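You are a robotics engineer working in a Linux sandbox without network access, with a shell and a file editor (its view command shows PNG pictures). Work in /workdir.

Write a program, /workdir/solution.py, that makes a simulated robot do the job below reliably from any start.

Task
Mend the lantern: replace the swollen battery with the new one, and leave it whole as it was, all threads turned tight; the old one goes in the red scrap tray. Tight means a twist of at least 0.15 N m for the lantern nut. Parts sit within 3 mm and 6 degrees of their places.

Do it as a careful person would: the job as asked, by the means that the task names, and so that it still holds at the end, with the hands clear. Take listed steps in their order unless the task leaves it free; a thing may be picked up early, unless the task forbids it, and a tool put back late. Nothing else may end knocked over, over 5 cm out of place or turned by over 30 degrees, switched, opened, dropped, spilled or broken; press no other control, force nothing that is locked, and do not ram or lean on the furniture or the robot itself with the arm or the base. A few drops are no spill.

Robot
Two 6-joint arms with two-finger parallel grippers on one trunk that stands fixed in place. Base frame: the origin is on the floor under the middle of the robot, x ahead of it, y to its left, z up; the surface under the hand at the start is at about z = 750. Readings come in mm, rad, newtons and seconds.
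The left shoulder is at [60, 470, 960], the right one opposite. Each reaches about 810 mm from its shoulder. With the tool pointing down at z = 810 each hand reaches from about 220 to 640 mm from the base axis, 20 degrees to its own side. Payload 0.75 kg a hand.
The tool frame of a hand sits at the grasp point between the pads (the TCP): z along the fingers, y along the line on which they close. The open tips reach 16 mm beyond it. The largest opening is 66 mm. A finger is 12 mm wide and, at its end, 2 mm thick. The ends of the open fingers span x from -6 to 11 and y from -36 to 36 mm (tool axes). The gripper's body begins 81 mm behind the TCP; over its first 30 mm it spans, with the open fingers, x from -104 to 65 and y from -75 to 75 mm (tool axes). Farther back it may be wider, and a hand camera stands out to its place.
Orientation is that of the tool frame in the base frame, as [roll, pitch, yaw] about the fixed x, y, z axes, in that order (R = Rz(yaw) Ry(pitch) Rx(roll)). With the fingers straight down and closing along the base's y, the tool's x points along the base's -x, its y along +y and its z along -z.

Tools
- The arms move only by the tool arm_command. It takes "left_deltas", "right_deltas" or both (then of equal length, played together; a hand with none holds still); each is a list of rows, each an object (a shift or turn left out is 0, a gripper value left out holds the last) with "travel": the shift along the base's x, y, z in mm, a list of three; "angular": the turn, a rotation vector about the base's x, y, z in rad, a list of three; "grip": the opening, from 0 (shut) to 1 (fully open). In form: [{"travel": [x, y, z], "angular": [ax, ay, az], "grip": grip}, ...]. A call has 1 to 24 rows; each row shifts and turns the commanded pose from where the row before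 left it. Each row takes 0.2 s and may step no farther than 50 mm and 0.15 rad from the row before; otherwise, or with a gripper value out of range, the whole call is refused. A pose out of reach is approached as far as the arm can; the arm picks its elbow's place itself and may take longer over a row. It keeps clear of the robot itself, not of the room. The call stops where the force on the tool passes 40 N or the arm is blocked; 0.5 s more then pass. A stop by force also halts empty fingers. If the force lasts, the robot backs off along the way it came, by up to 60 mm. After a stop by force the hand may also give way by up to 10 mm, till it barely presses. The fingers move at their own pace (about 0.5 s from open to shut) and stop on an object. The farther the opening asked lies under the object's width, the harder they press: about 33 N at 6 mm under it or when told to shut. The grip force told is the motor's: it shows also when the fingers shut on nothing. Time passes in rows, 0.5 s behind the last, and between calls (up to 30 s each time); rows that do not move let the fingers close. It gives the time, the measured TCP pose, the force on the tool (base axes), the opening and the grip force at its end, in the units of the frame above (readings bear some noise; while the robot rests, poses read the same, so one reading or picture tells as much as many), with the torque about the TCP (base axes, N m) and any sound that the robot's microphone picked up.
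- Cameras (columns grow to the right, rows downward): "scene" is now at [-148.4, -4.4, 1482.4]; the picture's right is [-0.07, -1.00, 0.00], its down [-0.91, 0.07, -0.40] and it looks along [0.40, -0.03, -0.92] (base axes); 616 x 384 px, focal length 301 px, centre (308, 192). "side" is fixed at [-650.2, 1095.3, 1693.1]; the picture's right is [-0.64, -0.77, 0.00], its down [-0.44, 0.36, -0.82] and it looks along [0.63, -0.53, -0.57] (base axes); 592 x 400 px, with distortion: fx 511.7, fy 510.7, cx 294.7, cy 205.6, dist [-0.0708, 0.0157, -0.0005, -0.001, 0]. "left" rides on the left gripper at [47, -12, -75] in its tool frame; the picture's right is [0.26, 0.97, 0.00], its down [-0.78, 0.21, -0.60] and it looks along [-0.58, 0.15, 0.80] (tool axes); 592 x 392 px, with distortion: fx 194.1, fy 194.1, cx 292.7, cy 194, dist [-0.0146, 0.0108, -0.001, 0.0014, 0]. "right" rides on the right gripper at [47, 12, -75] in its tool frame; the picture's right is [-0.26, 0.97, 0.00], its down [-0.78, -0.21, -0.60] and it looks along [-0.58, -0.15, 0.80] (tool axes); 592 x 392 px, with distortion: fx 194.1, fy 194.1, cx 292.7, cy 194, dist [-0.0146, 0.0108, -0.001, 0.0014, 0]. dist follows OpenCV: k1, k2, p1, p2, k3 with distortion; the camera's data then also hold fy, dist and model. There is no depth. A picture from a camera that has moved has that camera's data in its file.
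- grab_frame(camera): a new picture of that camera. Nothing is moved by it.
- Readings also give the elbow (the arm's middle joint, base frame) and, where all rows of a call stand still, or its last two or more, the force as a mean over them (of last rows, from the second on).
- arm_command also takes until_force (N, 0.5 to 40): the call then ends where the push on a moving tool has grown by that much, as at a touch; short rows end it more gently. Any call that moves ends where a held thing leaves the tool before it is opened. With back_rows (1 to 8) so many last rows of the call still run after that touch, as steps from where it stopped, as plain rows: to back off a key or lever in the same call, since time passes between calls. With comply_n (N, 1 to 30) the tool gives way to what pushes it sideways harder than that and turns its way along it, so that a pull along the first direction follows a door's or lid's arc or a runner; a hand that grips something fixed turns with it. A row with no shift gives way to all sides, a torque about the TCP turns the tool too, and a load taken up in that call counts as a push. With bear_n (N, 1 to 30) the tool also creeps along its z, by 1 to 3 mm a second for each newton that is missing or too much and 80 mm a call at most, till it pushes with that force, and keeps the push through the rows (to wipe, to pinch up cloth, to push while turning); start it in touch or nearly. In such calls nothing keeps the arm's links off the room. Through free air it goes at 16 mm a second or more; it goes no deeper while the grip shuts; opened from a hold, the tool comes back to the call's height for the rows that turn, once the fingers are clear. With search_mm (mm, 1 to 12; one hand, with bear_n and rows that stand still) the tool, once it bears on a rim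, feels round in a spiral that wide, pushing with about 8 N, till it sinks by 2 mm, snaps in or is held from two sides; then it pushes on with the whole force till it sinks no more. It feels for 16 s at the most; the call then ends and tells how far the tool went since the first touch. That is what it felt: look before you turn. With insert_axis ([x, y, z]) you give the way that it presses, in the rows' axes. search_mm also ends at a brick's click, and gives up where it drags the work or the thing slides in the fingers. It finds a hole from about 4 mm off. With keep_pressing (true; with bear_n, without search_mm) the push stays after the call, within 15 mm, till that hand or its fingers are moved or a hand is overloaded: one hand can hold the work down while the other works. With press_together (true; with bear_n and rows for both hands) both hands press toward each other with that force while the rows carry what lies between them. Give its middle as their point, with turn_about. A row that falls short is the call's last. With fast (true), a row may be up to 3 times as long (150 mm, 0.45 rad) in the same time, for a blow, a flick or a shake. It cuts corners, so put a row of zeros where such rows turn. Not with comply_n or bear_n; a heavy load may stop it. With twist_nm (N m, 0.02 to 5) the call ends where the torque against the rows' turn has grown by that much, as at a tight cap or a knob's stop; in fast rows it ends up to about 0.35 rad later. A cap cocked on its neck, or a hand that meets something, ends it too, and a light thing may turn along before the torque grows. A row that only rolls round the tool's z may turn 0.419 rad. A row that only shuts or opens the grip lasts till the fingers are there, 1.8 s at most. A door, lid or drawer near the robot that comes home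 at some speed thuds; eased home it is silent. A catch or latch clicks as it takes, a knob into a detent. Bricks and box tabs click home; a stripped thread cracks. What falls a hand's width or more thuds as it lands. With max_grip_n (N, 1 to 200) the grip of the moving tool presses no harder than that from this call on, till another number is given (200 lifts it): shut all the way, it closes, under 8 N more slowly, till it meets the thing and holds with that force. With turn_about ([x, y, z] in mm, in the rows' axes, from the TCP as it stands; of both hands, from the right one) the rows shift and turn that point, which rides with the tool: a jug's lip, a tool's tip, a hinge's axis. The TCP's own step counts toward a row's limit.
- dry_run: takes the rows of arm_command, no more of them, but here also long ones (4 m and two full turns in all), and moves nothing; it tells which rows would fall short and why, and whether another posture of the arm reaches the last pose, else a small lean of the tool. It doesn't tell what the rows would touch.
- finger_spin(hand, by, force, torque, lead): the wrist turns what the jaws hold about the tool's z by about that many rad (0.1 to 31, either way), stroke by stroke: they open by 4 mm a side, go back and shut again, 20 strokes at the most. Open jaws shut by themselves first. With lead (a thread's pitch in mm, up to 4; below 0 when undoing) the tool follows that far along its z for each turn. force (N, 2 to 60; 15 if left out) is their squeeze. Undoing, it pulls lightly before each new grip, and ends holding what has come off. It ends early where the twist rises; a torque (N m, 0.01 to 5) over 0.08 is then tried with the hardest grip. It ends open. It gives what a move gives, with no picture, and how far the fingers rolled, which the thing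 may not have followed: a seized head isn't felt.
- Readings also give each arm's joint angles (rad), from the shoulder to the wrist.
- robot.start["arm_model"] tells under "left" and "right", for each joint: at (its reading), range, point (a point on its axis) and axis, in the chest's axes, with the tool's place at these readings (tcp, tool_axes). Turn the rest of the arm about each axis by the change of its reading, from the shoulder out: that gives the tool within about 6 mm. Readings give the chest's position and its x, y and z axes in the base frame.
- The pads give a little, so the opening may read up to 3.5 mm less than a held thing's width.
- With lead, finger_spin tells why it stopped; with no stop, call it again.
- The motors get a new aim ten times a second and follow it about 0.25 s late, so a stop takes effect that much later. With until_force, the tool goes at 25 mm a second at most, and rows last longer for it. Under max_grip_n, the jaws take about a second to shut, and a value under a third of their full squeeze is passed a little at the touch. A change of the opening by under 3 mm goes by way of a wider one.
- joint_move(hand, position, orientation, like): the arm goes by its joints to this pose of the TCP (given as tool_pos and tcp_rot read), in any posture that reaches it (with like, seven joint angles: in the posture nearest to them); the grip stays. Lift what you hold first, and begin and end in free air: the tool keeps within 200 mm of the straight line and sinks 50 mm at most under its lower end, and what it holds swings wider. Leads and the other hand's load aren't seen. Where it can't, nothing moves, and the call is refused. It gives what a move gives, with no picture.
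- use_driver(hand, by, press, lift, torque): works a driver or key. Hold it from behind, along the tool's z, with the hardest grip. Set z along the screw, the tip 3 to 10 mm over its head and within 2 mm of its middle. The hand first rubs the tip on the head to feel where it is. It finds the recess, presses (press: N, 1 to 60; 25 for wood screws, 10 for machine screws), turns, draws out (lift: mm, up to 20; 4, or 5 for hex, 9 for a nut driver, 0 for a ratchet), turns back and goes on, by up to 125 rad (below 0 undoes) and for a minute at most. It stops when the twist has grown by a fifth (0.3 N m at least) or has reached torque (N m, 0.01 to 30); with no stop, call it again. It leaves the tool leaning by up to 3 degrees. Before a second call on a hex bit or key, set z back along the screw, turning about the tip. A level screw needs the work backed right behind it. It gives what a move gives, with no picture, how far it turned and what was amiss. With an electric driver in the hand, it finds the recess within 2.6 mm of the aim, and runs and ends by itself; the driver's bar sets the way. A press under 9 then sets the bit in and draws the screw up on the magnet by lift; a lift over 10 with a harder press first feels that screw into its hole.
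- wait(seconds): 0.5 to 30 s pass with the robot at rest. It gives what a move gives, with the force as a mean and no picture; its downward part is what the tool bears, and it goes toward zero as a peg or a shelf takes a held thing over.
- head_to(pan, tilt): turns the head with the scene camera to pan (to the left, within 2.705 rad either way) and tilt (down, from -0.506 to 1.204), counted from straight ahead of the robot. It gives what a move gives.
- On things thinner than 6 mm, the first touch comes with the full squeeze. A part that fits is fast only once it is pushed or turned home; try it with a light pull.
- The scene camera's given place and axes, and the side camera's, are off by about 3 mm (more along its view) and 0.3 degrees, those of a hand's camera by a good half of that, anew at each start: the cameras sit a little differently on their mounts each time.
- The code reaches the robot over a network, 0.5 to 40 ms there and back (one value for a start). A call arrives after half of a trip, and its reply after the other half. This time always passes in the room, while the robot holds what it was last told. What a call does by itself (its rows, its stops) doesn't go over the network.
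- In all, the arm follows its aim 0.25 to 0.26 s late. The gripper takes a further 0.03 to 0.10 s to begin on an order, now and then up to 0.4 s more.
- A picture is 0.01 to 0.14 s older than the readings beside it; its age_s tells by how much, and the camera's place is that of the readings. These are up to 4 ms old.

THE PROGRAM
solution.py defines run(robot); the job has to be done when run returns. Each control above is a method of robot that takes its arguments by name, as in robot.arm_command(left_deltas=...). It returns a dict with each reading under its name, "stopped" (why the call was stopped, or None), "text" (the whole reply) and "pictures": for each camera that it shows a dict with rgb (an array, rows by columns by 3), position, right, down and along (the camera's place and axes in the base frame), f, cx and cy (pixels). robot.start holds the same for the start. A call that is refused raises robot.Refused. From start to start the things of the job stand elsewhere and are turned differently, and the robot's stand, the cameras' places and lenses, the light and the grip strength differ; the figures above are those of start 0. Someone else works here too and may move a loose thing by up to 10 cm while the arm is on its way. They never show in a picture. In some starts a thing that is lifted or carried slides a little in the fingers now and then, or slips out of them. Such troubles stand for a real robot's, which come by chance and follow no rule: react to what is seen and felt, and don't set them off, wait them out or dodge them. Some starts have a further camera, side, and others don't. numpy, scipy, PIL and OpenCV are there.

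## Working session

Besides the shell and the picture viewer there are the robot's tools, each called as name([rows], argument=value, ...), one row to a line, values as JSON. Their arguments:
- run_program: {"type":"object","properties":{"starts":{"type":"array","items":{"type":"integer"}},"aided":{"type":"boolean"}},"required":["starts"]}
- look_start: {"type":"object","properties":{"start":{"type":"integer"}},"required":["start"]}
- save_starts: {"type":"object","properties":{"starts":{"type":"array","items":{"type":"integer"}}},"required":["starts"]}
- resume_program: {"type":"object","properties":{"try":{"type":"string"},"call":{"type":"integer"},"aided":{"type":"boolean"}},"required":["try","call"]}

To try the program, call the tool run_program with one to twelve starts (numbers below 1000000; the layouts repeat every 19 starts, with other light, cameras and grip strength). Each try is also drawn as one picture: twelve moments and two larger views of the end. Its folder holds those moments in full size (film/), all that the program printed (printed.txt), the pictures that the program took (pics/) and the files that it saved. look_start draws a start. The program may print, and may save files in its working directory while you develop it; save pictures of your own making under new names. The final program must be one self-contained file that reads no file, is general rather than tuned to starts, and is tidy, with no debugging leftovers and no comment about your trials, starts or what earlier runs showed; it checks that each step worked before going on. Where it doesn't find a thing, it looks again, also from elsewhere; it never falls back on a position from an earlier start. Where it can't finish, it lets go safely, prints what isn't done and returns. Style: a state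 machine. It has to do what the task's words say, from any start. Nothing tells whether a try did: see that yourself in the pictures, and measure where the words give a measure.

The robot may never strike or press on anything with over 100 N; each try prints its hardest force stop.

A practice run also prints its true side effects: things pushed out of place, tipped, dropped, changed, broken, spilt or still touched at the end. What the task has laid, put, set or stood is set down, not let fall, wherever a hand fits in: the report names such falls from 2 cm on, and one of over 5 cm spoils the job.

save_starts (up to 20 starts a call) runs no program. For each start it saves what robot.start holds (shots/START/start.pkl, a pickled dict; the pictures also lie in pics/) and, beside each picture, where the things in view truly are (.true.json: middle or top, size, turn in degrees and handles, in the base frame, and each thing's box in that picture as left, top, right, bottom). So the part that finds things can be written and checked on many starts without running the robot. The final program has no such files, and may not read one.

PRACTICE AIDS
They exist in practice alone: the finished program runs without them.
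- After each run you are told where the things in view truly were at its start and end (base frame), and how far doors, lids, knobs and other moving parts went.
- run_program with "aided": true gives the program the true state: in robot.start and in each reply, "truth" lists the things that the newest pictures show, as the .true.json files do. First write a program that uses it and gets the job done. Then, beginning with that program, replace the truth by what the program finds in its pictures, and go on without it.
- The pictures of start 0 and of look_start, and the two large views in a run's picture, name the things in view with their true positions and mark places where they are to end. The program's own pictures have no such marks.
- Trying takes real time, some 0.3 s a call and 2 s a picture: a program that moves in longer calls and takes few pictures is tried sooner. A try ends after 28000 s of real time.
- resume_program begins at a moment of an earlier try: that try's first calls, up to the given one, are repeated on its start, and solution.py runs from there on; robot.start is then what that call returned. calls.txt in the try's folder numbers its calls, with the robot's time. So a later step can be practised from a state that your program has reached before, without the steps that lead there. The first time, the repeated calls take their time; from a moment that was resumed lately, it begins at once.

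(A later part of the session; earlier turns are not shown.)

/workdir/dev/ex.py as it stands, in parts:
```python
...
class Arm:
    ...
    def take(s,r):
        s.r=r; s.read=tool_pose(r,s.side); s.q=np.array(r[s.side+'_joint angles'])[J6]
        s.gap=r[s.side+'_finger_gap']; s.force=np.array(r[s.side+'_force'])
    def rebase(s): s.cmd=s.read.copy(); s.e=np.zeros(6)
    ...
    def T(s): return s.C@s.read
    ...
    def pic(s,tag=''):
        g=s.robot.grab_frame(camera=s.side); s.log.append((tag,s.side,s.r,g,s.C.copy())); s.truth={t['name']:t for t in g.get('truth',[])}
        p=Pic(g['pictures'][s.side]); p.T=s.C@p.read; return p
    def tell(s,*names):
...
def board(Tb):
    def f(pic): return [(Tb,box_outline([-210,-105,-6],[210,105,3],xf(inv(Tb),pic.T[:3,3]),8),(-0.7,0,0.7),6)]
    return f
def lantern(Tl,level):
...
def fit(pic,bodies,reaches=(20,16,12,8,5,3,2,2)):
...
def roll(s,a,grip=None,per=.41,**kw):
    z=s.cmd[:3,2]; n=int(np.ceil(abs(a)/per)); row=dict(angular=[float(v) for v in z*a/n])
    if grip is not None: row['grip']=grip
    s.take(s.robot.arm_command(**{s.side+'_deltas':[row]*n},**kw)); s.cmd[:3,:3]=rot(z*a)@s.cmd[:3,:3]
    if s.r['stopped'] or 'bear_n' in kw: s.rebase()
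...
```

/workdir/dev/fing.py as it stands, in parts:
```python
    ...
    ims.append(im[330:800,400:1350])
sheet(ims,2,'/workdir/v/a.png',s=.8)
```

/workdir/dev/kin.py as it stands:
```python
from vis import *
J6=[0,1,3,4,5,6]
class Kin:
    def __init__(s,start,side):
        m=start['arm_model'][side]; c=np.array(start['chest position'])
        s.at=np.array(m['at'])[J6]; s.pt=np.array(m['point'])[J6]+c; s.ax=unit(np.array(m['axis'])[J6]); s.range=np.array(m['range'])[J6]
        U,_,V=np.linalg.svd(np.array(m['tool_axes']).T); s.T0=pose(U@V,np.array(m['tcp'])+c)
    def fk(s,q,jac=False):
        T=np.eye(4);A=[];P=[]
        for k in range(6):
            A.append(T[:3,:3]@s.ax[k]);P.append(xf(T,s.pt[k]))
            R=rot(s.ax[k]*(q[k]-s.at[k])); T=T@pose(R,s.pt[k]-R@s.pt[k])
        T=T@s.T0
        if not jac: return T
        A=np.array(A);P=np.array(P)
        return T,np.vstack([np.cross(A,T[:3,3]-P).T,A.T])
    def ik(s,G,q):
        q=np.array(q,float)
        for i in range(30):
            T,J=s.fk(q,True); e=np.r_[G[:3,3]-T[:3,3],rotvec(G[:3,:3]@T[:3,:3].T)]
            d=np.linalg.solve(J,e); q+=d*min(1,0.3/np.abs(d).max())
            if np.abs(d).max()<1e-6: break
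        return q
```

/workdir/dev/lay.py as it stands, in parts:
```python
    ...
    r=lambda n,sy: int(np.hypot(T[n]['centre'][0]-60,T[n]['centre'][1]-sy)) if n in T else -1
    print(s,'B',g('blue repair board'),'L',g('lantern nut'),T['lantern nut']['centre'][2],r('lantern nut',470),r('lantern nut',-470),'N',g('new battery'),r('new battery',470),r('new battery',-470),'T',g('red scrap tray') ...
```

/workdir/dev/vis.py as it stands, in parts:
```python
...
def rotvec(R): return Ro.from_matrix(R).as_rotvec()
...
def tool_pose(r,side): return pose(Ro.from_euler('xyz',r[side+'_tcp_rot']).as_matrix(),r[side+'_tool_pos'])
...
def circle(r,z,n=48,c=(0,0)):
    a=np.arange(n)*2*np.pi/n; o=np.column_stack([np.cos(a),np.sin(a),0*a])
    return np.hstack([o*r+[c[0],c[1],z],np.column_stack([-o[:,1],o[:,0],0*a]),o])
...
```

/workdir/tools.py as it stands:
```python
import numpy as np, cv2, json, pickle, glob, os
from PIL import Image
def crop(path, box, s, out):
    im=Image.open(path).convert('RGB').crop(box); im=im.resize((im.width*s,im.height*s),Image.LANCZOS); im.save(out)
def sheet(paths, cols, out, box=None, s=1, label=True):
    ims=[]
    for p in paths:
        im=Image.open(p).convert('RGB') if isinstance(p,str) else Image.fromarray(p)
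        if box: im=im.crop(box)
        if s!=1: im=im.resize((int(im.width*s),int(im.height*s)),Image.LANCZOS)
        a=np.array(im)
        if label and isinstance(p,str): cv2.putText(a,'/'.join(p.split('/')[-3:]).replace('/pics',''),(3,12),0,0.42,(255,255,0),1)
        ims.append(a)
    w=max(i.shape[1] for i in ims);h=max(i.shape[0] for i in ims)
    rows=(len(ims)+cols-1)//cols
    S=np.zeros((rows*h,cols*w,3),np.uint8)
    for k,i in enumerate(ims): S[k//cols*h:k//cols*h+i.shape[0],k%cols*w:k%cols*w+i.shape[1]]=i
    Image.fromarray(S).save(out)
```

```bash
cd /workdir; cat runs/007_start0/printed.txt | head -40; cat > dev/j4.py <<'E'
import sys; sys.path.insert(0,'/workdir/dev')
from ex import *
for run in ('007_start0','007_start4'):
    start,log=pickle.load(open(f'/workdir/runs/{run}/log.pkl','rb')); k=Kin(start,'left')
    A=[];B=[]
    for tag,cmd,r in log:
        q=np.array(r['left_joint angles'])[J6]; c=k.ik(cmd,q); T,J=k.fk(q,True); J=J.copy(); J[:3]/=1000
        tau=J.T@np.r_[r['left_force'],r['left_wrist_torque']]
        print(tag,np.round((c-q)*1000,1),'tau',np.round(tau,2),'dp',np.round(cmd[:3,3]-T[:3,3],1),'dr',np.round(rotvec(cmd[:3,:3]@T[:3,:3].T)*1000,1))
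        A.append(c-q);B.append(tau)
    A=np.array(A);B=np.array(B)
    for j in range(6): print(j,np.polyfit(A[:,j],B[:,j],1),np.corrcoef(A[:,j],B[:,j])[0,1])
E
python dev/j4.py
```

```text
[] 2.3 [331.6, -397.7, 1052.4] [-3.136, -0.031, -3.142]
[] 3.9 [328.7, 203.7, 1056.1] [3.128, -0.009, 3.14]
goto [-1.7  0.9  2.   3.6 -5.8  0.4] [0.9, 0.6, 3.4] 
wait [-1.7  0.9  0.   3.6 -4.8  0.4] [-0.2, -0.1, 4.3]
swing+1 [  2.3   2.9 -16.    3.6   4.2   8.4] [-6.9, 7.5, -2.4] 
swing-1 [ -0.7 -37.1   4.   -5.4 -13.8  -3.6] [7.5, -8.6, 1.3] 
swing+1 [  2.3   6.9 -21.    3.6   8.2   7.4] [-6.5, 8.0, -3.7] 
swing-1 [ -0.7 -37.1  -1.   -5.4  -6.8  -3.6] [8.4, -8.6, 0.4] 
swing+1 [  2.3   6.9 -21.    3.6  10.2   7.4] [-5.7, 7.8, -2.5] 
swing-1 [ -5.7 -37.1   2.   -2.4  -9.8 -10.6] [8.0, -8.6, 0.5] 
creep [ -0.7 -37.6   2.   -2.4  -9.8  -1.6] [8.0, -8.2, 0.1] 
creep [ -1.7 -37.1   5.   -4.4 -12.8   1.4] [7.0, -8.1, 1.3] 
creep [ -3.7 -35.6  -1.   -1.4  -4.8  -1.6] [8.8, -7.9, 1.2] 
creep [ -1.7 -37.1   0.   -3.4  -6.8  -6.6] [7.1, -8.9, 0.9] 
creep [ -1.7 -35.6   2.   -5.4  -7.8  -2.6] [6.8, -8.1, 0.1] 
zero [ -0.7 -35.6   2.   -5.4  -7.8  -2.6]
zero [ -0.7 -35.6   0.   -5.4  -7.8  -0.6]
goto [ -6.  -20.1  -8.4   5.5  12.7  -0.7] [6.3, -5.7, 2.4] 
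wait [ -4.  -19.1 -10.4   5.5  10.7  -0.7] [6.6, -6.1, 1.6]
swing+1 [  6.    5.9 -17.4   4.5   7.7   5.3] [-5.4, 5.0, -5.1] 
swing-1 [ -1.  -26.1   1.6  -2.5  -9.3  -0.7] [6.6, -6.2, 4.2] 
swing+1 [  6.    3.9 -16.4   6.5   2.7   7.3] [-4.0, 5.0, -5.4] 
swing-1 [ -1.  -24.1  -1.4  -3.5  -3.3   1.3] [6.1, -5.3, 3.6] 
swing+1 [  4.    3.9 -12.4   3.5   5.7   5.3] [-4.3, 4.8, -4.8] 
swing-1 [ -6.  -27.1   5.6  -0.5 -10.3  -5.7] [5.2, -5.6, 3.9] 
creep [ -0.  -27.6   6.6  -2.5 -10.3  -3.7] [6.3, -5.6, 4.0] 
creep [  4.  -22.1   0.6  -4.5  -8.3   7.3] [5.9, -5.9, 3.7] 
creep [  2.  -25.6   3.6  -2.5 -11.3   2.3] [4.9, -3.4, 1.9] 
creep [  3.  -20.1   1.6  -4.5  -5.3  -0.7] [6.1, -4.4, 5.2] 
creep [  1.  -20.6   1.6  -3.5  -8.3  -0.7] [6.5, -5.3, 4.2] 
zero [  1.  -20.6   1.6  -3.5  -6.3   0.3]
zero [  1.  -20.6   1.6  -3.5  -6.3   0.3]
goto [  3.2  11.3 -37.6   3.6  13.3   9.6] [-12.3, 13.9, -3.9] 
wait [  3.2   2.3 -23.6   3.6   8.3   9.6] [-13.3, 13.9, -3.3]
swing+1 [  2.2   4.3 -29.6   1.6  11.3   8.6] [-14.3, 14.7, -4.5] 
swing-1 [  0.2 -51.7  -6.6  -5.4  -2.7  -4.4] [17.0, -17.0, 2.9] 
swing+1 [  2.2   8.3 -38.6   3.6  15.3   8.6] [-13.9, 16.2, -5.1] 
swing-1 [ -2.8 -44.7 -20.6  -5.4   4.3  -5.4] [15.8, -16.6, 1.9] 
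swing+1 [  2.2   8.3 -38.6  -0.4  17.3   5.6] [-12.5, 15.4, -4.7] 
swing-1 [ -2.8 -39.7 -28.6  -2.4  11.3  -4.4] [16.4, -16.7, 3.8] 
goto [-1.7  0.9  2.   3.6 -5.8  0.4] tau [-0.35 -1.07 -0.82 -0.25  0.19 -0.05] dp [ 0.4 -0.5 -0.9] dr [-4.5  0.4  3. ]
swing+1 [  2.3   2.9 -16.    3.6   4.2   8.4] tau [ 0.    0.5   3.2  -0.15  1.72 -0.06] dp [ 1.4 -3.7  3.4] dr [-8.4 -3.8  7. ]
swing-1 [ -0.7 -37.1   4.   -5.4 -13.8  -3.6] tau [ 0.35 -0.08 -3.27  0.29 -1.98  0.05] dp [ 1.6  0.3 12.9] dr [-28.7 -37.4  -4.4]
swing+1 [  2.3   6.9 -21.    3.6   8.2   7.4] tau [-0.28  0.99  3.6  -0.26  1.72 -0.02] dp [ 1.8 -4.1  3.4] dr [-6.3 -1.7  5.9]
swing-1 [ -0.7 -37.1  -1.   -5.4  -6.8  -3.6] tau [ 0.1   0.24 -3.23  0.16 -2.13  0.06] dp [ 1.6  0.3 14.4] dr [-27.2 -35.9  -4.3]
swing+1 [  2.3   6.9 -21.    3.6  10.2   7.4] tau [-0.43  0.58  3.1  -0.38  1.63 -0.04] dp [ 1.5 -3.8  3.4] dr [-4.9 -0.3  5.9]
swing-1 [ -5.7 -37.1   2.   -2.4  -9.8 -10.6] tau [ 0.23  0.17 -3.2   0.17 -2.11  0.02] dp [ 2.3  1.4 13.5] dr [-29.3 -33.8  -5.6]
creep [ -0.7 -37.6   2.   -2.4  -9.8  -1.6] tau [ 0.17  0.35 -2.99  0.1  -2.03  0.01] dp [ 1.   0.  13.7] dr [-29.7 -34.3  -1.7]
creep [ -1.7 -37.1   5.   -4.4 -12.8   1.4] tau [ 0.4  -0.1  -3.1   0.24 -1.87  0.01] dp [ 1.4  0.8 12.6] dr [-28.  -35.4   1.8]
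creep [ -3.7 -35.6  -1.   -1.4  -4.8  -1.6] tau [-0.07 -0.03 -3.39 -0.01 -2.08 -0.03] dp [ 1.5  0.8 13.8] dr [-27.5 -30.9   1.7]
creep [ -1.7 -37.1   0.   -3.4  -6.8  -6.6] tau [ 0.57  0.06 -3.16  0.37 -1.99  0.06] dp [ 1.4  0.5 14. ] dr [-27.5 -34.1  -5.9]
creep [ -1.7 -35.6   2.   -5.4  -7.8  -2.6] tau [ 0.5   0.23 -2.85  0.27 -1.98  0.01] dp [ 1.4  1.  12.9] dr [-24.5 -33.7  -2.4]
goto [ -6.  -20.1  -8.4   5.5  12.7  -0.7] tau [ 0.18 -0.07 -2.75  0.1  -1.96  0.02] dp [-2.   1.9  7.3] dr [-13.8  -9.4   5.4]
swing+1 [  6.    5.9 -17.4   4.5   7.7   5.3] tau [-0.15  0.21  2.7  -0.24  1.13 -0.  ] dp [ 0.6 -3.4  3.8] dr [-5.6 -0.3 -0.8]
swing-1 [ -1.  -26.1   1.6  -2.5  -9.3  -0.7] tau [ 0.31  0.15 -2.81  0.32 -1.5   0.  ] dp [-0.4  1.2  5.6] dr [-17.4 -29.    0.1]
swing+1 [  6.    3.9 -16.4   6.5   2.7   7.3] tau [-0.37  0.43  2.6  -0.44  0.95  0.02] dp [ 0.9 -4.1  3.9] dr [-10.8  -3.9   1.3]
swing-1 [ -1.  -24.1  -1.4  -3.5  -3.3   1.3] tau [ 0.16  0.19 -2.45  0.24 -1.32  0.05] dp [-0.6  1.6  6.1] dr [-13.8 -25.5   2.2]
swing+1 [  4.    3.9 -12.4   3.5   5.7   5.3] tau [-0.27  0.27  2.43 -0.3   0.97 -0.  ] dp [ 0.4 -2.4  2.8] dr [-4.2 -0.1  1.2]
swing-1 [ -6.  -27.1   5.6  -0.5 -10.3  -5.7] tau [ 0.36  0.05 -2.45  0.4  -1.24  0.03] dp [-0.5  2.2  4.7] dr [-17.8 -26.2   0.1]
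creep [ -0.  -27.6   6.6  -2.5 -10.3  -3.7] tau [ 0.24  0.1  -2.67  0.18 -1.43  0.01] dp [-1.3  1.5  4.5] dr [-15.8 -27.   -3.9]
creep [  4.  -22.1   0.6  -4.5  -8.3   7.3] tau [ 0.35  0.21 -2.5   0.24 -1.35  0.02] dp [-0.5  0.3  5. ] dr [-13.5 -27.    3.1]
creep [  2.  -25.6   3.6  -2.5 -11.3   2.3] tau [ 0.04  0.26 -1.65  0.07 -1.05 -0.01] dp [-0.7  0.6  4.9] dr [-17.  -28.8   0. ]
creep [  3.  -20.1   1.6  -4.5  -5.3  -0.7] tau [ 0.05 -0.18 -2.79  0.08 -1.21  0.01] dp [-0.8  0.9  4.2] dr [ -9.8 -22.1  -3.8]
creep [  1.  -20.6   1.6  -3.5  -8.3  -0.7] tau [ 0.13  0.08 -2.71  0.2  -1.42  0.06] dp [-0.3  0.8  4.4] dr [-12.5 -24.5  -1.9]
goto [  3.2  11.3 -37.6   3.6  13.3   9.6] tau [-0.26  2.08  4.04 -0.16  3.51 -0.02] dp [ 0.5 -4.2  4.8] dr [-11.8  -6.2   5.9]
swing+1 [  2.2   4.3 -29.6   1.6  11.3   8.6] tau [ 0.55  2.55  4.41  0.07  3.74 -0.  ] dp [ 0.5 -2.9  6.2] dr [-11.   -8.3   6. ]
swing-1 [  0.2 -51.7  -6.6  -5.4  -2.7  -4.4] tau [-0.2  -1.83 -4.75 -0.01 -4.51  0.02] dp [ 2.  -0.7 30.9] dr [-40.  -46.1  -4. ]
swing+1 [  2.2   8.3 -38.6   3.6  15.3   8.6] tau [-0.18  2.92  4.78 -0.2   3.93  0.01] dp [ 0.6 -3.6  6.7] dr [-13.1  -7.5   5.7]
swing-1 [ -2.8 -44.7 -20.6  -5.4   4.3  -5.4] tau [ 0.14 -1.31 -4.37  0.1  -4.35 -0.03] dp [ 3.8 -0.2 31.1] dr [-40.1 -46.   -1.9]
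swing+1 [  2.2   8.3 -38.6  -0.4  17.3   5.6] tau [-0.42  2.7   4.43 -0.27  3.65 -0.03] dp [ 1.  -2.8  6.7] dr [-9.1 -9.   3.1]
swing-1 [ -2.8 -39.7 -28.6  -2.4  11.3  -4.4] tau [-0.08 -2.32 -4.99  0.03 -4.39  0.  ] dp [ 3.3 -0.5 30.7] dr [-39.3 -41.1  -1.1]
creep [ -3.8 -41.2 -27.6  -4.4   8.3  -5.4] tau [-0.05  2.32  0.99  0.09 -0.43  0.01] dp [ 4.3 -0.1 31.3] dr [-40.3 -45.   -1. ]
creep [ -5.8 -42.7 -22.6   0.6   5.3  -0.4] tau [ 0.31 -1.76 -4.67  0.17 -4.36  0.05] dp [ 4.1  0.2 30.6] dr [-43.4 -41.2   5.4]
creep [ -5.8 -45.2 -12.6  -1.4   0.3  -3.4] tau [0.39 2.39 1.69 0.25 0.38 0.03] dp [ 3.9  1.  29.1] dr [-40.1 -41.    2.6]
creep [ -3.8 -48.7  -8.6  -3.4  -4.7  -4.4] tau [ 0.17  1.16  0.03  0.18 -0.74  0.02] dp [ 3.6  0.3 29.8] dr [-41.7 -45.7  -0.3]
creep [ -4.8 -48.2  -8.6   0.6  -0.7  -1.4] tau [-0.06 -2.32 -5.37  0.04 -4.85  0.06] dp [ 2.8  0.7 29.6] dr [-41.3 -39.7   3.3]
goto [ -1.7 -33.9  -1.2   2.6  -3.8   7.5] tau [ 0.16 -0.18 -3.27 -0.02 -2.02 -0.03] dp [ 0.1  0.2 13.3] dr [-29.2 -25.8   9.7]
0 [-36.94   0.05] -0.4486202365178212
1 [29.96  0.95] 0.4777621398470976
2 [-151.15   -2.5 ] -0.6514320810048567
3 [-43.96   0.01] -0.7334828586877712
4 [133.24  -0.77] 0.5126140868307556
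5 [-2.9   0.01] -0.4829892857364905
goto [  1.2  -8.4  18.3   0.6 -18.    2.4] tau [ 0.03 -1.48 -1.6   0.04 -0.15  0.03] dp [-1.5  0.7 -2.1] dr [-6.1 -5.3  1.3]
swing+1 [  6.2  -3.4 -13.7   1.6   5.    7.4] tau [-0.06  1.15  3.67 -0.14  1.75 -0.04] dp [-0.1 -3.8  5.2] dr [-9.5 -7.4  1.5]
swing-1 [ -0.8 -40.4   8.3  -5.4  -8.   -3.6] tau [ 0.03 -0.28 -3.47  0.1  -2.03  0.06] dp [-0.1  1.9 12.9] dr [-24.  -32.5  -4.3]
swing+1 [ 7.2 -3.4 -8.7  1.6  0.  12.4] tau [-0.2   0.99  3.77 -0.25  1.88 -0.03] dp [-0.6 -3.8  3.8] dr [-9.2 -7.5  5.6]
swing-1 [  2.2 -43.4   9.3  -7.4  -6.   -0.6] tau [-0.03 -0.18 -3.38  0.01 -2.02  0.05] dp [-1.1  1.9 13.8] dr [-22.6 -33.8  -4.8]
swing+1 [  2.2  -5.4 -15.7   4.6   9.    7.4] tau [ 0.    0.96  3.77 -0.13  1.92 -0.03] dp [ 0.4 -3.   6.6] dr [-11.5  -5.2   6.2]
swing-1 [ -0.8 -36.4   2.3  -5.4  -4.   -3.6] tau [ 0.17 -0.35 -3.73  0.17 -2.2   0.06] dp [ 0.6  1.3 13.2] dr [-22.6 -31.   -4.2]
creep [  0.2 -34.9   0.3  -5.4  -4.   -3.6] tau [ 0.27 -0.13 -3.22  0.17 -1.99  0.04] dp [ 0.7  0.6 13.2] dr [-22.8 -31.4  -5.2]
creep [  2.2 -33.4  -1.7  -4.4   0.    0.4] tau [-0.   -0.48 -3.75 -0.   -2.16  0.03] dp [-0.1  0.1 13.2] dr [-21.1 -28.3  -2.9]
creep [  0.2 -34.9   1.3  -6.4  -3.   -4.6] tau [-0.03 -0.04 -3.06  0.01 -1.99 -0.01] dp [ 0.5  1.1 12.9] dr [-20.6 -30.8  -6.5]
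creep [  0.2 -33.4   0.3   0.6  -6.   -2.6] tau [ 0.21 -0.05 -3.25  0.13 -2.    0.04] dp [ 0.2 -0.5 12.5] dr [-27.2 -27.9  -2.8]
creep [  1.2 -36.9   3.3  -1.4  -9.    4.4] tau [-0.04  0.28 -2.17 -0.1  -1.47  0.01] dp [-0.  -0.2 13. ] dr [-28.4 -31.9   2.6]
goto [  2.7 -18.2  -3.9   3.5   8.1   2. ] tau [ 0.08 -0.16 -2.37  0.07 -1.55  0.06] dp [-2.9  0.5  5.5] dr [-11.1  -9.2  -0.6]
swing+1 [  8.7   4.8 -14.9   3.5   2.1  10. ] tau [-0.07  0.58  3.   -0.18  1.03 -0.05] dp [ 0.7 -4.   3.2] dr [-7.2 -4.3  1.3]
swing-1 [  0.7 -20.2   5.1  -0.5  -8.9  -4. ] tau [ 0.24 -0.21 -2.72  0.3  -1.2   0.05] dp [-1.   0.6  3.2] dr [-13.3 -19.9  -4.8]
swing+1 [  1.7   1.8 -17.9   4.5   9.1   9. ] tau [-0.37  0.64  2.96 -0.37  1.03 -0.  ] dp [ 0.8 -2.2  4.9] dr [-7.5 -2.9  7.2]
swing-1 [  1.7 -21.2   1.1  -2.5  -7.9   3. ] tau [-0.06 -0.12 -2.8  -0.06 -1.3  -0.01] dp [-0.5  0.5  4.6] dr [-14.2 -24.3   1.2]
swing+1 [  3.7   2.8 -14.9   6.5   2.1   3. ] tau [-0.14  0.52  2.92 -0.21  1.09 -0.03] dp [ 0.9 -3.5  3.7] dr [-11.1  -4.   -0.6]
swing-1 [ -5.3 -25.2   5.1  -0.5  -5.9  -8. ] tau [ 0.25 -0.08 -2.38  0.26 -1.12  0.02] dp [-1.1  2.4  4.3] dr [-14.4 -21.4  -2.8]
creep [ -3.3 -26.7   6.1  -0.5  -6.9  -9. ] tau [ 0.36 -0.26 -2.88  0.35 -1.23  0.02] dp [-1.5  2.1  4.4] dr [-15.2 -22.7  -5.8]
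creep [ -2.3 -21.2   4.1  -2.5  -4.9  -4. ] tau [ 0.1  -0.37 -3.13  0.1  -1.37  0.04] dp [-1.   1.9  3.7] dr [-10.5 -19.4  -1.8]
creep [ -0.3 -24.7   7.1  -4.5  -7.9  -3. ] tau [ 0.22  0.23 -2.15  0.2  -1.17  0.02] dp [-1.3  2.1  3.6] dr [-10.8 -23.5  -2.8]
creep [ -2.3 -21.2   5.1  -1.5  -6.9  -7. ] tau [-0.26 -0.09 -2.62 -0.19 -1.22  0.03] dp [-0.9  1.7  3.4] dr [-11.6 -19.7  -4.8]
creep [ -2.3 -16.7  -0.9  -3.5  -4.9  -3. ] tau [ 0.27  0.12 -2.6   0.22 -1.35  0.03] dp [0.3 1.3 4.2] dr [ -9.8 -20.5  -0.8]
goto [  4.2  -6.4 -16.5   0.7   1.8   5.6] tau [-0.24  2.33  4.4  -0.16  3.86 -0.05] dp [-0.2 -3.4  8.4] dr [-15.8 -13.9   1.3]
swing+1 [  2.2  -2.4 -16.5  -2.3   3.8   3.6] tau [-0.17  2.99  5.03 -0.09  4.29  0.01] dp [ 0.7 -2.   6.1] dr [ -9.5 -11.9   1.6]
swing-1 [ -2.8 -46.4  -4.5  -3.3  -5.2  -2.4] tau [-0.28 -0.71 -3.16 -0.02 -3.35  0.01] dp [ 2.9  0.2 27.3] dr [-38.1 -41.3   0.7]
swing+1 [  5.2  -0.4 -25.5   3.7   7.8  10.6] tau [ 0.04  2.85  4.89 -0.09  4.16 -0.01] dp [-1.  -4.3  7.7] dr [-15.4  -9.6   4.8]
swing-1 [  2.2 -49.4  -0.5  -5.3  -1.2   1.6] tau [ 0.22 -1.85 -4.86  0.14 -4.66  0.02] dp [ 0.2 -0.5 27.8] dr [-33.1 -39.3   0. ]
swing+1 [ 3.2 -7.4 -8.5  3.7 -1.2  5.6] tau [-0.    2.99  4.81 -0.13  4.04 -0.01] dp [-0.7 -2.9  6.6] dr [-14.9  -8.8   2. ]
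swing-1 [ -1.8 -55.4  13.5  -3.3 -10.2  -4.4] tau [ 0.37 -2.19 -4.62  0.18 -4.2  -0.04] dp [ 1.2  1.2 27. ] dr [-35.1 -38.5  -2.3]
creep [  0.2 -56.9  14.5  -5.3 -11.2  -5.4] tau [ 0.66 -1.97 -4.93  0.27 -4.71  0.02] dp [ 0.7  0.7 27.6] dr [-34.7 -41.1  -5.1]
creep [ -1.8 -50.4  -1.5  -2.3  -2.2  -3.4] tau [ 0.35 -2.37 -5.17  0.11 -4.67  0.04] dp [ 1.6  0.5 28.7] dr [-37.1 -39.3  -1.3]
creep [ -3.8 -47.9  -7.5  -4.3  -2.2  -6.4] tau [ 0.11 -2.57 -5.45  0.05 -4.83  0.  ] dp [ 3.3  0.9 29.1] dr [-38.1 -43.2  -2.1]
creep [ -0.8 -39.4 -23.5  -6.3   8.8  -1.4] tau [-0.05 -0.46 -3.06 -0.   -3.28  0.05] dp [ 2.7 -0.3 29.1] dr [-34.2 -42.3   0.4]
creep [ -2.8 -42.9 -20.5  -3.3   7.8  -6.4] tau [ 0.04  1.76  0.02  0.1  -1.15  0.  ] dp [ 2.8  0.3 30.2] dr [-37.1 -41.3  -3. ]
goto [  1.2 -38.2   3.    0.6   4.1   7.4] tau [ 0.27 -0.19 -3.27  0.08 -2.27 -0.02] dp [-2.4  1.6 13.8] dr [-22.3 -21.6   6.4]
0 [-26.95   0.08] -0.38612385161297297
1 [52.04  1.38] 0.6959188534347809
2 [-212.09   -1.88] -0.6947180486270483
3 [-24.36  -0.01] -0.5279881444900845
4 [154.76  -0.64] 0.4064262490741822
5 [-3.2   0.01] -0.5758974705642295
```

```bash
mkdir -p /workdir/src; cd /workdir; cat > src/a_geom.py <<'E'
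"""Mend the lantern: swap its swollen battery for the new one and close it again.

The arms' readings are only roughly true, so one Kalman filter keeps the arms' errors, the cameras'
mounts and the poses of all things, and every picture corrects it by the edges of known shapes.
A state machine takes the lantern apart, changes the battery and puts it together again.
Lengths are in mm, angles in rad, poses are 4 x 4 matrices in the robot's base frame.
"""
import cv2
import numpy as np
from scipy.ndimage import gaussian_filter1d
from scipy.spatial.transform import Rotation

# ---------------------------------------------------------------------------------------- geometry

X, Y, Z = np.eye(3)
DOWN = np.diag([-1.0, 1.0, -1.0])


def unit(v):
    return v / np.maximum(np.linalg.norm(v, axis=-1, keepdims=True), 1e-12)


def wrap(angle):
    return (angle + np.pi) % (2 * np.pi) - np.pi


def turn(vector):
    return cv2.Rodrigues(np.asarray(vector, float))[0]


def turn_of(matrix):
    return Rotation.from_matrix(matrix[:3, :3]).as_rotvec()


def pose(position=(0, 0, 0), axes=np.eye(3)):
    T = np.eye(4)
    T[:3, :3], T[:3, 3] = axes, position
    return T


def upright(position, yaw=0.0):
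    return pose(position, turn(Z * yaw))


def inverse(T):
    return pose(-T[:3, :3].T @ T[:3, 3], T[:3, :3].T)


def apply(T, points):
    return np.asarray(points, float) @ T[:3, :3].T + T[:3, 3]


def shifted(T, by):
    return pose(T[:3, 3] + by, T[:3, :3])


def yaw_of(T):
    return np.arctan2(T[1, 0] - T[0, 1], T[0, 0] + T[1, 1])


def apart(A, B):
    """Level distance between two poses."""
    return np.linalg.norm(A[:2, 3] - B[:2, 3])


def nearest_rotation(matrix):
    u, _, v = np.linalg.svd(matrix)
    return u @ v


class Block:
    """A box, or the upright cylinder that fills it."""

    def __init__(self, low, high, is_round=False):
        self.low, self.high, self.is_round = np.array(low, float), np.array(high, float), is_round
        self.middle, self.half = (self.low + self.high) / 2, (self.high - self.low) / 2

    def distance(self, points):
        d = np.abs(points - self.middle)
        if self.is_round:
            d = np.column_stack([np.hypot(d[:, 0], d[:, 1]) - self.half[0], d[:, 2] - self.half[2]])
        else:
            d = d - self.half
        return np.linalg.norm(np.maximum(d, 0), axis=1) + np.minimum(d.max(1), 0)

    def entry(self, eye, points):
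        """Where each sight line enters the block (0 at the eye, 1 at the point), or infinity."""
        ray = points - eye
        ray = np.where(np.abs(ray) < 1e-9, 1e-9, ray)
        a, b = (self.low - eye) / ray, (self.high - eye) / ray
        near, far = np.minimum(a, b), np.maximum(a, b)
        if self.is_round:
            off, square = eye[:2] - self.middle[:2], (ray[:, :2] ** 2).sum(1)
            mid = -ray[:, :2] @ off / square
            room = mid ** 2 - (off @ off - self.half[0] ** 2) / square
            half = np.sign(room) * np.sqrt(np.abs(room))
            near[:, :2], far[:, :2] = (mid - half)[:, None], (mid + half)[:, None]
        near, far = near.max(1), far.min(1)
        return np.where((near < far) & (far > 0), near, np.inf)

    def skin(self, step=9.0):
        """Points spread over the block's surface."""
        counts = np.ceil(2 * self.half / step).astype(int) + 1
        grid = np.stack(np.meshgrid(*[np.linspace(-1, 1, n) for n in counts]), -1).reshape(-1, 3)
        grid = grid[np.abs(grid).max(1) > 0.999]
        if self.is_round:
            grid[:, :2] = unit(grid[:, :2]) * np.abs(grid[:, :2]).max(1, keepdims=True)
        return self.middle + grid * self.half


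def box(half_x, half_y, bottom, top):
    return Block((-half_x, -half_y, bottom), (half_x, half_y, top))


def drum(radius, bottom, top):
    return Block((-radius, -radius, bottom), (radius, radius, top), is_round=True)


# Edges are rows of five vectors: a point, the edge's direction, the way out of the shape, and the
# normals of the two faces that meet there. An edge shows where just one of them faces the eye.

def line(a, b, out, face, other_face=(0, 0, 0), step=3.0):
    a, b = np.array(a, float), np.array(b, float)
    count = max(3, round(np.linalg.norm(b - a) / step))
    share = (np.arange(count)[:, None] + 1) / (count + 1)
    rest = np.array([unit(b - a), out, face, other_face], float)
    return np.concatenate([(a + (b - a) * share)[:, None], np.tile(rest, (count, 1, 1))], 1)


def box_outline(block, step=3.0):
    lines = []
    for k in range(3):
        along, u, v = np.roll(np.eye(3), -k, 0)
        for m, n in ((u, v), (u, -v), (-u, v), (-u, -v)):
            corner = block.middle + (m + n) * block.half
            lines.append(line(corner - along * block.half, corner + along * block.half, m + n, m, n, step))
    return np.concatenate(lines)


def ring(radius, height, face=Z, wall=False, count=36):
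    angle = np.arange(count) * 2 * np.pi / count
    out = np.column_stack([np.cos(angle), np.sin(angle), 0 * angle])
    face = np.tile(face, (count, 1))
    return np.stack([out * radius + Z * height, np.cross(Z, out), out + face * wall, face, out * wall], 1)


def drum_outline(radius, bottom, top, count=36):
    return np.concatenate([ring(radius, top, Z, True, count), ring(radius, bottom, -Z, True, count)])


def patch(middle, u, v):
    """The border of a flat rectangular mark with half sides u and v; it faces along u x v."""
    middle, u, v = np.array([middle, u, v], float)
    face = unit(np.cross(u, v))
    return np.concatenate([line(middle + a - b, middle + a + b, unit(a), face, step=2.0)
                           for a, b in ((u, v), (-u, v), (v, u), (-v, u))])


def moved(T, edges):
    edges = edges @ T[:3, :3].T
    edges[:, 0] += T[:3, 3]
    return edges
E
cat > src/b_picture.py <<'E'


# ---------------------------------------------------------------------------------------- pictures

class Picture:
    """One camera picture, split into the colour channels that the shapes are told by."""

    def __init__(self, data):
        r, g, b = np.moveaxis(np.asarray(data['rgb'], np.float32)[..., :3], -1, 0)
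        self.channels = dict(green=g - np.maximum(r, b), warm=r - g, azure=b - r, blue=b - g,
                             light=(r + g + b) / 3)
        self.height, self.width = r.shape
        self.given = pose(data['position'],
                          nearest_rotation(np.column_stack([data['right'], data['down'], data['along']])))
        self.focal = np.array([data['f'], data.get('fy', data['f'])])
        self.centre = np.array([data['cx'], data['cy']]) - 0.5
        self.distortion = np.array(data.get('dist', np.zeros(5)), float)
        self.open = np.zeros(r.shape, np.uint8)
        self.open[3:-3, 3:-3] = 1

    def project(self, points):
        """Pixels of points that are given in the camera's own frame."""
        flat = np.clip(points[..., :2] / np.maximum(points[..., 2:], 1.0), -3, 3)
        x, y = flat[..., 0], flat[..., 1]
        k1, k2, p1, p2, k3 = self.distortion
        rr = x * x + y * y
        gain = 1 + rr * (k1 + rr * (k2 + rr * k3))
        bent = np.stack([x * gain + 2 * p1 * x * y + p2 * (rr + 2 * x * x),
                         y * gain + 2 * p2 * x * y + p1 * (rr + 2 * y * y)], -1)
        return bent * self.focal + self.centre

    def read(self, image, pixels):
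        column = np.clip(np.rint(pixels[..., 0]), 0, self.width - 1).astype(int)
        row = np.clip(np.rint(pixels[..., 1]), 0, self.height - 1).astype(int)
        return image[row, column]

    def shows(self, pixels):
        return self.read(self.open, pixels) > 0

    def cover(self, points):
        """Marks what lies within the hull of these camera-frame points as hidden."""
        hull = cv2.convexHull(np.rint(self.project(points)).astype(np.int32))
        cv2.fillConvexPoly(self.open, hull, 0)
        cv2.polylines(self.open, [hull], True, 0, 5)

    def trace(self, edges):
        """Pixels and outward pixel normals of camera-frame edges."""
        pixels = self.project(edges[..., 0, :])
        along = unit(self.project(edges[..., 0, :] + 0.05 * edges[..., 1, :]) - pixels)
        normals = along[..., ::-1] * [1, -1]
        out = self.project(edges[..., 0, :] + 0.05 * edges[..., 2, :]) - pixels
        return pixels, normals * np.where((out * normals).sum(-1, keepdims=True) < 0, -1, 1)

    def find_edges(self, feature, pixels, normals, reach):
        """How far along each normal the feature's colour step lies, and whether there is one."""
        offsets = np.arange(-np.ceil(reach.max()) - 3, np.ceil(reach.max()) + 3.1, 0.5)
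        profile = 0
        for side in (-1, 0, 1):
            at = (pixels + side * normals[:, ::-1] * [1, -1])[:, None] + offsets[:, None] * normals[:, None]
            profile += cv2.remap(self.channels[feature.channel], at.astype(np.float32), None,
                                 cv2.INTER_LINEAR, borderMode=cv2.BORDER_REPLICATE) / 3
        slope = -2 * feature.sign * gaussian_filter1d(profile, 1.2, axis=1, order=1)
        peak = (slope >= np.roll(slope, 1, 1)) & (slope > np.roll(slope, -1, 1))
        far = np.abs(offsets) / reach[:, None]
        merit = np.where(peak & (far <= 1), slope * np.exp(-0.5 * far ** 2), 0)
        rows, best = np.arange(len(pixels)), np.clip(merit.argmax(1), 1, len(offsets) - 2)
        a, b, c = (slope[rows, best + k] for k in (-1, 0, 1))
        found = (merit[rows, best] > 0) & (b > LEVELS[feature.channel] / 4)
        return offsets[best] + 0.25 * (a - c) / np.minimum(a - 2 * b + c, -1e-6), found

    def has_step(self, feature, pixels, normals, span):
        """Whether the feature's colour lies `span` pixels to one side of each edge and not to the other."""
        image, step = self.channels[feature.channel], normals * (feature.sign * span)[..., None]
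        high, low = self.read(image, pixels - step), self.read(image, pixels + step)
        return (high > LEVELS[feature.channel]) & (low < 0.55 * high)
E
cat > dev/bundle.py <<'E'
import sys,pickle; sys.path.insert(0,'/workdir'); sys.path.insert(0,'/workdir/dev')
exec(open('/workdir/src/a_geom.py').read()); exec(open('/workdir/src/b_picture.py').read())
from collections import namedtuple
from tools import sheet
import ex
np.set_printoptions(linewidth=200,suppress=True,precision=2)
LEVELS=dict(green=10,warm=30,azure=35,blue=35,light=50)
F=namedtuple('F','edges channel sign')
D=dict(bx=210,by=105,bt=3,bb=-6, lx=50,ly=29,lt=50, dx=50,dy=29,dt=24, rr=22,rt=27,rb=24, cr=29,c0=60,c1=62, hr=3.6,hz=68, nr=13.5,n0=0,n1=13,nh=3,nz=16, dh=3.5,dz=78, ax=11,ay=17,at=63,
  rx=9,ry=6,rc=-9.5,rz=63, ux=9,uy=6,uc=9.5, tx=60,tt=30,tb=0, kx=11,ky=13,kz=36, mx=-27,mw=11,my=-27,mv=2,mz=50.3,ox=9,oy=6,oc=-9.5,oz=63, yx=27,yy=-9,yz=36,yw=7)
names=list(D); g0=np.array([D[k] for k in names],float)
def bo(hx,hy,z0,z1,ref,step=3.):
    E=box_outline(box(*ref),step); b=box(*ref); n=box(hx,hy,z0,z1); E[:,0]=(E[:,0]-b.middle)/b.half*n.half+n.middle; return E
def pa(m,u,v,ru,rv):
    E=patch((0,0,0),ru,rv); s=np.where(np.abs(np.add(ru,rv))>0,np.abs(np.add(u,v))/np.maximum(np.abs(np.add(ru,rv)),1e-9),0); E[:,0]=E[:,0]*s+m; return E
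def model(g):
    d=type('d',(),dict(zip(names,g)))
    return dict(board=[F(bo(d.bx,d.by,d.bb,d.bt,(210,105,-6,3),8),'azure',1)],
      base=[F(bo(d.lx,d.ly,0,d.lt,(50,29,0,50)),'green',1),F(pa((d.mx,d.my,d.mz),X*d.mw,Y*d.mv,X*11,Y*2),'warm',1),F(pa((d.yx,d.yy,d.yz),X*d.yw,Y*d.yw,X*7,Y*7),'azure',-1)],
      deck=[F(bo(d.dx,d.dy,0,d.dt,(50,29,0,24)),'green',1),F(drum_outline(d.rr,d.rb,d.rt),'green',-1),F(ring(d.dh,d.dz,count=16),'light',-1)],
      globe=[F(drum_outline(d.cr,d.c0,d.c1,48),'green',1),F(ring(d.hr,d.hz,count=16),'green',-1)],
      nut=[F(drum_outline(d.nr,d.n0,d.n1,47),'warm',1),F(ring(d.nh,d.nz,count=16),'light',-1)],
      new=[F(bo(d.ax,d.ay,0,d.at,(11,17,0,63)),'azure',-1),F(pa((0,d.rc,d.rz),X*d.rx,Y*d.ry,X*9,Y*6),'warm',1),F(pa((0,d.uc,d.rz),X*d.ux,Y*d.uy,X*9,Y*6),'blue',1)],
      old=[F(pa((0,d.oc,d.oz),X*d.ox,Y*d.oy,X*9,Y*6),'warm',1)],
      tray=[F(bo(d.tx,d.tx,d.tb,d.tt,(60,60,0,30),6),'warm',1)])
SOL=dict(board=[],base=[box(50,29,0,50),drum(3,50,149)],deck=[box(50,29,0,24),drum(22,24,27),drum(11,24,78)],globe=[drum(29,59,63),drum(18,63,67)],nut=[drum(14,0,15)],new=[box(11,17,0,63)],old=[box(12,17,0,63)],tray=[box(60,60,0,30)])
def hull(gap,s):
    h=gap/2; return np.array([(10.5,h,16),(-1,h,16),(9,h+3,16),(14.5,h+16,-14),(-15.4,h+4,-24),(-28,h+7,-60),(24,h+30,-24),(24,h+45,-30),(0,h+50,-75),(-28,h+50,-75)])*[1,s,1]
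poses={}; free={}; views=[]
def P(key,T,f): 
    if key not in poses: poses[key]=T; free[key]=f
    return key
FL=[2,3,4]
def tp(t,z): return upright((*t['centre'][:2],z),np.radians(t['yaw']))
def addview(run,i,l,parts):
    d=l[3]['pictures'][l[1]]; p=Picture(d); T={t['name']:t for t in l[3]['truth']}; S={t['name']:t for t in start['truth']}; S.update(T)
    op=ex.Pic(d); Tb=tp(S['blue repair board'],756); Tl=tp(S['lantern base'],756); Tl[:3,3]+=Tl[:3,1]
    if run=='006': op.T=l[4]@op.read
    ex.fit(op,[ex.board(Tb)]+([ex.lantern(Tl,2)] if run=='003' else []))
    M=inverse(p.given)@ex.tool_pose(l[2],l[1])
    for s in(-1,1): p.cover(apply(M,hull(l[2][l[1]+'_finger_gap'],s)))
    B=[('board',P('board',Tb,[]),np.eye(4)),('new',P('new',tp(S['new battery'],756),FL),np.eye(4)),('tray',P('tray',tp(S['red scrap tray'],750),FL),np.eye(4))]
    lk=P('L'+parts[0],Tl,FL); B.append(('base',lk,np.eye(4)))
    for n,z,full in(('deck',50,'lantern deck'),('globe',74,'lantern globe'),('nut',142,'lantern nut')):
        w=parts[1].get(n)
        if w=='on': B.append((n,lk,pose((0,0,z))))
        elif w=='board': B.append((n,P(n,tp(S[full],756),FL if n=='deck' else [3,4]),np.eye(4)))
        elif w=='hand': B.append((n,P(n+str(i),tp(S[full],S[full]['foot_top_z'][0]),[0,1,2,3,4,5]),np.eye(4)))
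    if 'old' in parts[1]: B.append(('old',lk,pose((-27,0,5))))
    views.append((p,P(f'c{run}{i}',op.T,[0,1,2,3,4,5]),B,d['rgb'],parts[1]))
start,log=pickle.load(open('/workdir/runs/003_start0/log.pkl','rb'))
for i in range(0,38,2): addview('003',i,log[i],('a',dict(deck='on',globe='on',nut='on')))
start,log=pickle.load(open('/workdir/runs/006_start0/log.pkl','rb'))
for i in (0,1,2): addview('006',i,log[i],('a',dict(deck='on',globe='on',nut='on')))
addview('006',27,log[27],('b',dict(deck='on',globe='on',nut='hand')))
for i in (31,32,33): addview('006',i,log[i],('b',dict(deck='on',globe='on')))
for i in (36,37): addview('006',i,log[i],('c',dict(deck='on',globe='hand')))
for i in (41,42,43,44,45): addview('006',i,log[i],('c',dict(deck='on',globe='board')))
for i in (48,49): addview('006',i,log[i],('d',dict(deck='hand',globe='board')))
for i in (53,54,55,56,57): addview('006',i,log[i],('d',dict(deck='board',globe='board',old=1)))
idx={};N=len(names)
for k in poses: idx[k]=np.arange(N,N+len(free[k])); N+=len(free[k])
g=g0.copy(); sig=np.full(len(g),3.); 
for k in('bx','by','bb','rb','n0','tb','dz','hz','nz'): sig[names.index(k)]=.15
def visible(v,name,T,f,k):
    p,ck,B,_,cfg=v; C=poses[ck]; E=moved(T,f.edges); eye=C[:3,3]; face=((eye-E[:,:1])*E[:,3:]).sum(-1)>0
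    ok=face[:,0]!=face[:,1]; uv,n=p.trace(moved(inverse(C),E)); ok&=p.shows(uv)
    Q=E[:,0]+unit(E[:,2])*1.2
    for n2,k2,O in B:
        I=inverse(poses[k2]@O)
        for b in SOL[n2]:
            if name=='old' and n2=='base' and not b.is_round: continue
            if name=='base' and k==2 and n2=='base' and not b.is_round: continue
            t=b.entry(apply(I,eye),apply(I,Q)); ok&=~(t<1-1.5/np.linalg.norm(Q-eye,axis=1))
            if f.channel=='green' and f.sign>0 and n2 in('base','deck','globe'): ok&=~np.isfinite(t)
    if name=='deck' and k==2 and cfg['deck']=='on': ok[:]=False
    if name=='globe' and k==1 and cfg['globe']=='on': ok[:]=False
    if name=='base' and k>0 and 'old' not in cfg: ok[:]=False
    return ok,E,uv,n
for reach in (8,6,5,4,3,3,2,2,2):
    M=model(g); dM=[model(g+.01*np.eye(len(g))[j]) for j in range(len(g))]; Js=[];rs=[];tags=[]
    for v in views:
        p,ck,B,_,_=v; C=poses[ck]; Ci=inverse(C)
        for name,key,O in B:
            T=poses[key]@O
            for k,f in enumerate(M[name]):
                ok,E,uv,n=visible(v,name,T,f,k)
                if ok.sum()<3: continue
                d,fo=p.find_edges(f,uv,n,np.full(len(uv),float(reach))); ok&=fo
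                W=E[:,0]; G=np.stack([((p.project(apply(Ci,W+.01*e))-uv)*n).sum(1)/.01 for e in np.eye(3)],1)
                J=np.zeros((len(W),N))
                for j in range(len(g)): J[:,j]=(((dM[j][name][k].edges[:,0]-f.edges[:,0])@T[:3,:3].T)*G).sum(1)/.01
                J[:,idx[key]]+=np.hstack([np.cross(W-poses[key][:3,3],G),G])[:,free[key]]
                J[:,idx[ck]]-=np.hstack([np.cross(W-C[:3,3],G),G])
                Js.append(J[ok]);rs.append(d[ok]);tags+=[f'{name}{k}']*ok.sum()
    J=np.vstack(Js);r=np.concatenate(rs);x=np.zeros(N); pr=np.r_[1/sig**2,np.concatenate([np.array([400,400,400,.01,.01,.01])[free[k]] for k in poses])]
    for it in range(6):
        e=r-J@x; c=max(reach*.3*.85**it,.4); w=1/(1+(e/c)**2)**2/c**2
        H=np.diag(pr)+J.T@(J*w[:,None]); b=J.T@(w*r); b[:len(g)]+=(g0-g)/sig**2; x=np.linalg.solve(H,b)
    g+=x[:len(g)]
    for k in poses:
        d=np.zeros(6); d[free[k]]=x[idx[k]]; poses[k]=pose(poses[k][:3,3]+d[3:],turn(d[:3])@poses[k][:3,:3])
    print(reach,len(r),np.median(abs(e)))
sd=np.sqrt(np.diag(np.linalg.inv(H))); tags=np.array(tags)
print(', '.join(f'{n}={v:.2f}({s:.2f})' for n,v,s in zip(names,g,sd)))
for t in sorted(set(tags)): print(t,(tags==t).sum(),round(float(np.median(abs(e[tags==t]))),2),round(float((abs(e[tags==t])<.7).mean()),2))
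ims=[];M=model(g)
for v in [views[i] for i in(20,22,24,27,29,33,35,36,39)]:
    im=cv2.resize(np.asarray(v[3]),None,fx=3,fy=3,interpolation=cv2.INTER_CUBIC); im[cv2.resize(v[0].open,None,fx=3,fy=3,interpolation=0)==0]//=2; im[cv2.resize(v[0].open,None,fx=3,fy=3,interpolation=0)==0]+=np.uint8([60,0,60])
    for name,key,O in v[2]:
        for k,f in enumerate(M[name]):
            ok,E,uv,n=visible(v,name,poses[key]@O,f,k)
            for q in uv[ok]: cv2.circle(im,tuple(np.round(q*3+1).astype(int)),2,(255,255,0),-1)
    ims.append(im[:700,600:1600])
sheet(ims,3,'/workdir/v/a.png',s=.66)
E
time python dev/bundle.py
```

```text
8 15684 0.1454978351692539
6 15238 0.13670781589070896
5 15337 0.13151933340063027
4 15106 0.1241174502166944
3 15171 0.11789646551965892
3 14838 0.11645950821629761
2 15065 0.1121169617211912
2 14630 0.10807487694898146
2 14952 0.11077327154527258
bx=210.07(0.12), by=105.27(0.06), bt=3.37(0.12), bb=-6.00(0.15), lx=49.30(0.04), ly=28.76(0.02), lt=51.59(0.15), dx=49.59(0.04), dy=28.65(0.03), dt=25.02(0.10), rr=24.28(0.04), rt=27.40(0.23), rb=24.16(0.14), cr=28.77(0.03), c0=59.96(0.13), c1=65.48(0.10), hr=3.35(0.03), hz=67.62(0.10), nr=12.95(0.04), n0=0.34(0.14), n1=17.15(0.15), nh=3.11(0.02), nz=15.81(0.10), dh=3.70(0.03), dz=78.12(0.12), ax=10.61(0.06), ay=16.55(0.02), at=66.86(1.25), rx=8.42(0.03), ry=5.40(0.02), rc=-9.82(0.03), rz=62.00(0.09), ux=8.45(0.03), uy=5.40(0.02), uc=10.29(0.03), tx=59.94(0.06), tt=28.11(0.15), tb=0.41(0.12), kx=11.00(3.00), ky=13.00(3.00), kz=36.00(3.00), mx=-26.17(0.10), mw=10.89(0.08), my=-27.25(0.06), mv=2.15(0.05), mz=50.46(0.28), ox=8.71(0.09), oy=5.33(0.05), oc=-10.34(0.06), oz=62.31(0.23), yx=24.69(0.07), yy=-10.89(0.09), yz=40.98(0.31), yw=7.25(0.05)
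base0 2452 0.13 0.94
base1 126 0.09 0.9
base2 131 0.18 0.82
board0 3045 0.06 1.0
deck0 1987 0.13 0.97
deck1 467 0.36 0.78
deck2 75 0.11 0.87
globe0 993 0.12 0.98
globe1 173 0.2 0.9
new0 1359 0.11 0.95
new1 758 0.12 0.99
new2 879 0.13 0.99
nut0 777 0.48 0.63
nut1 302 0.11 0.96
old0 127 0.22 0.8
tray0 1301 0.12 0.9
real	0m13.523s
user	0m15.632s
sys	0m0.623s
```

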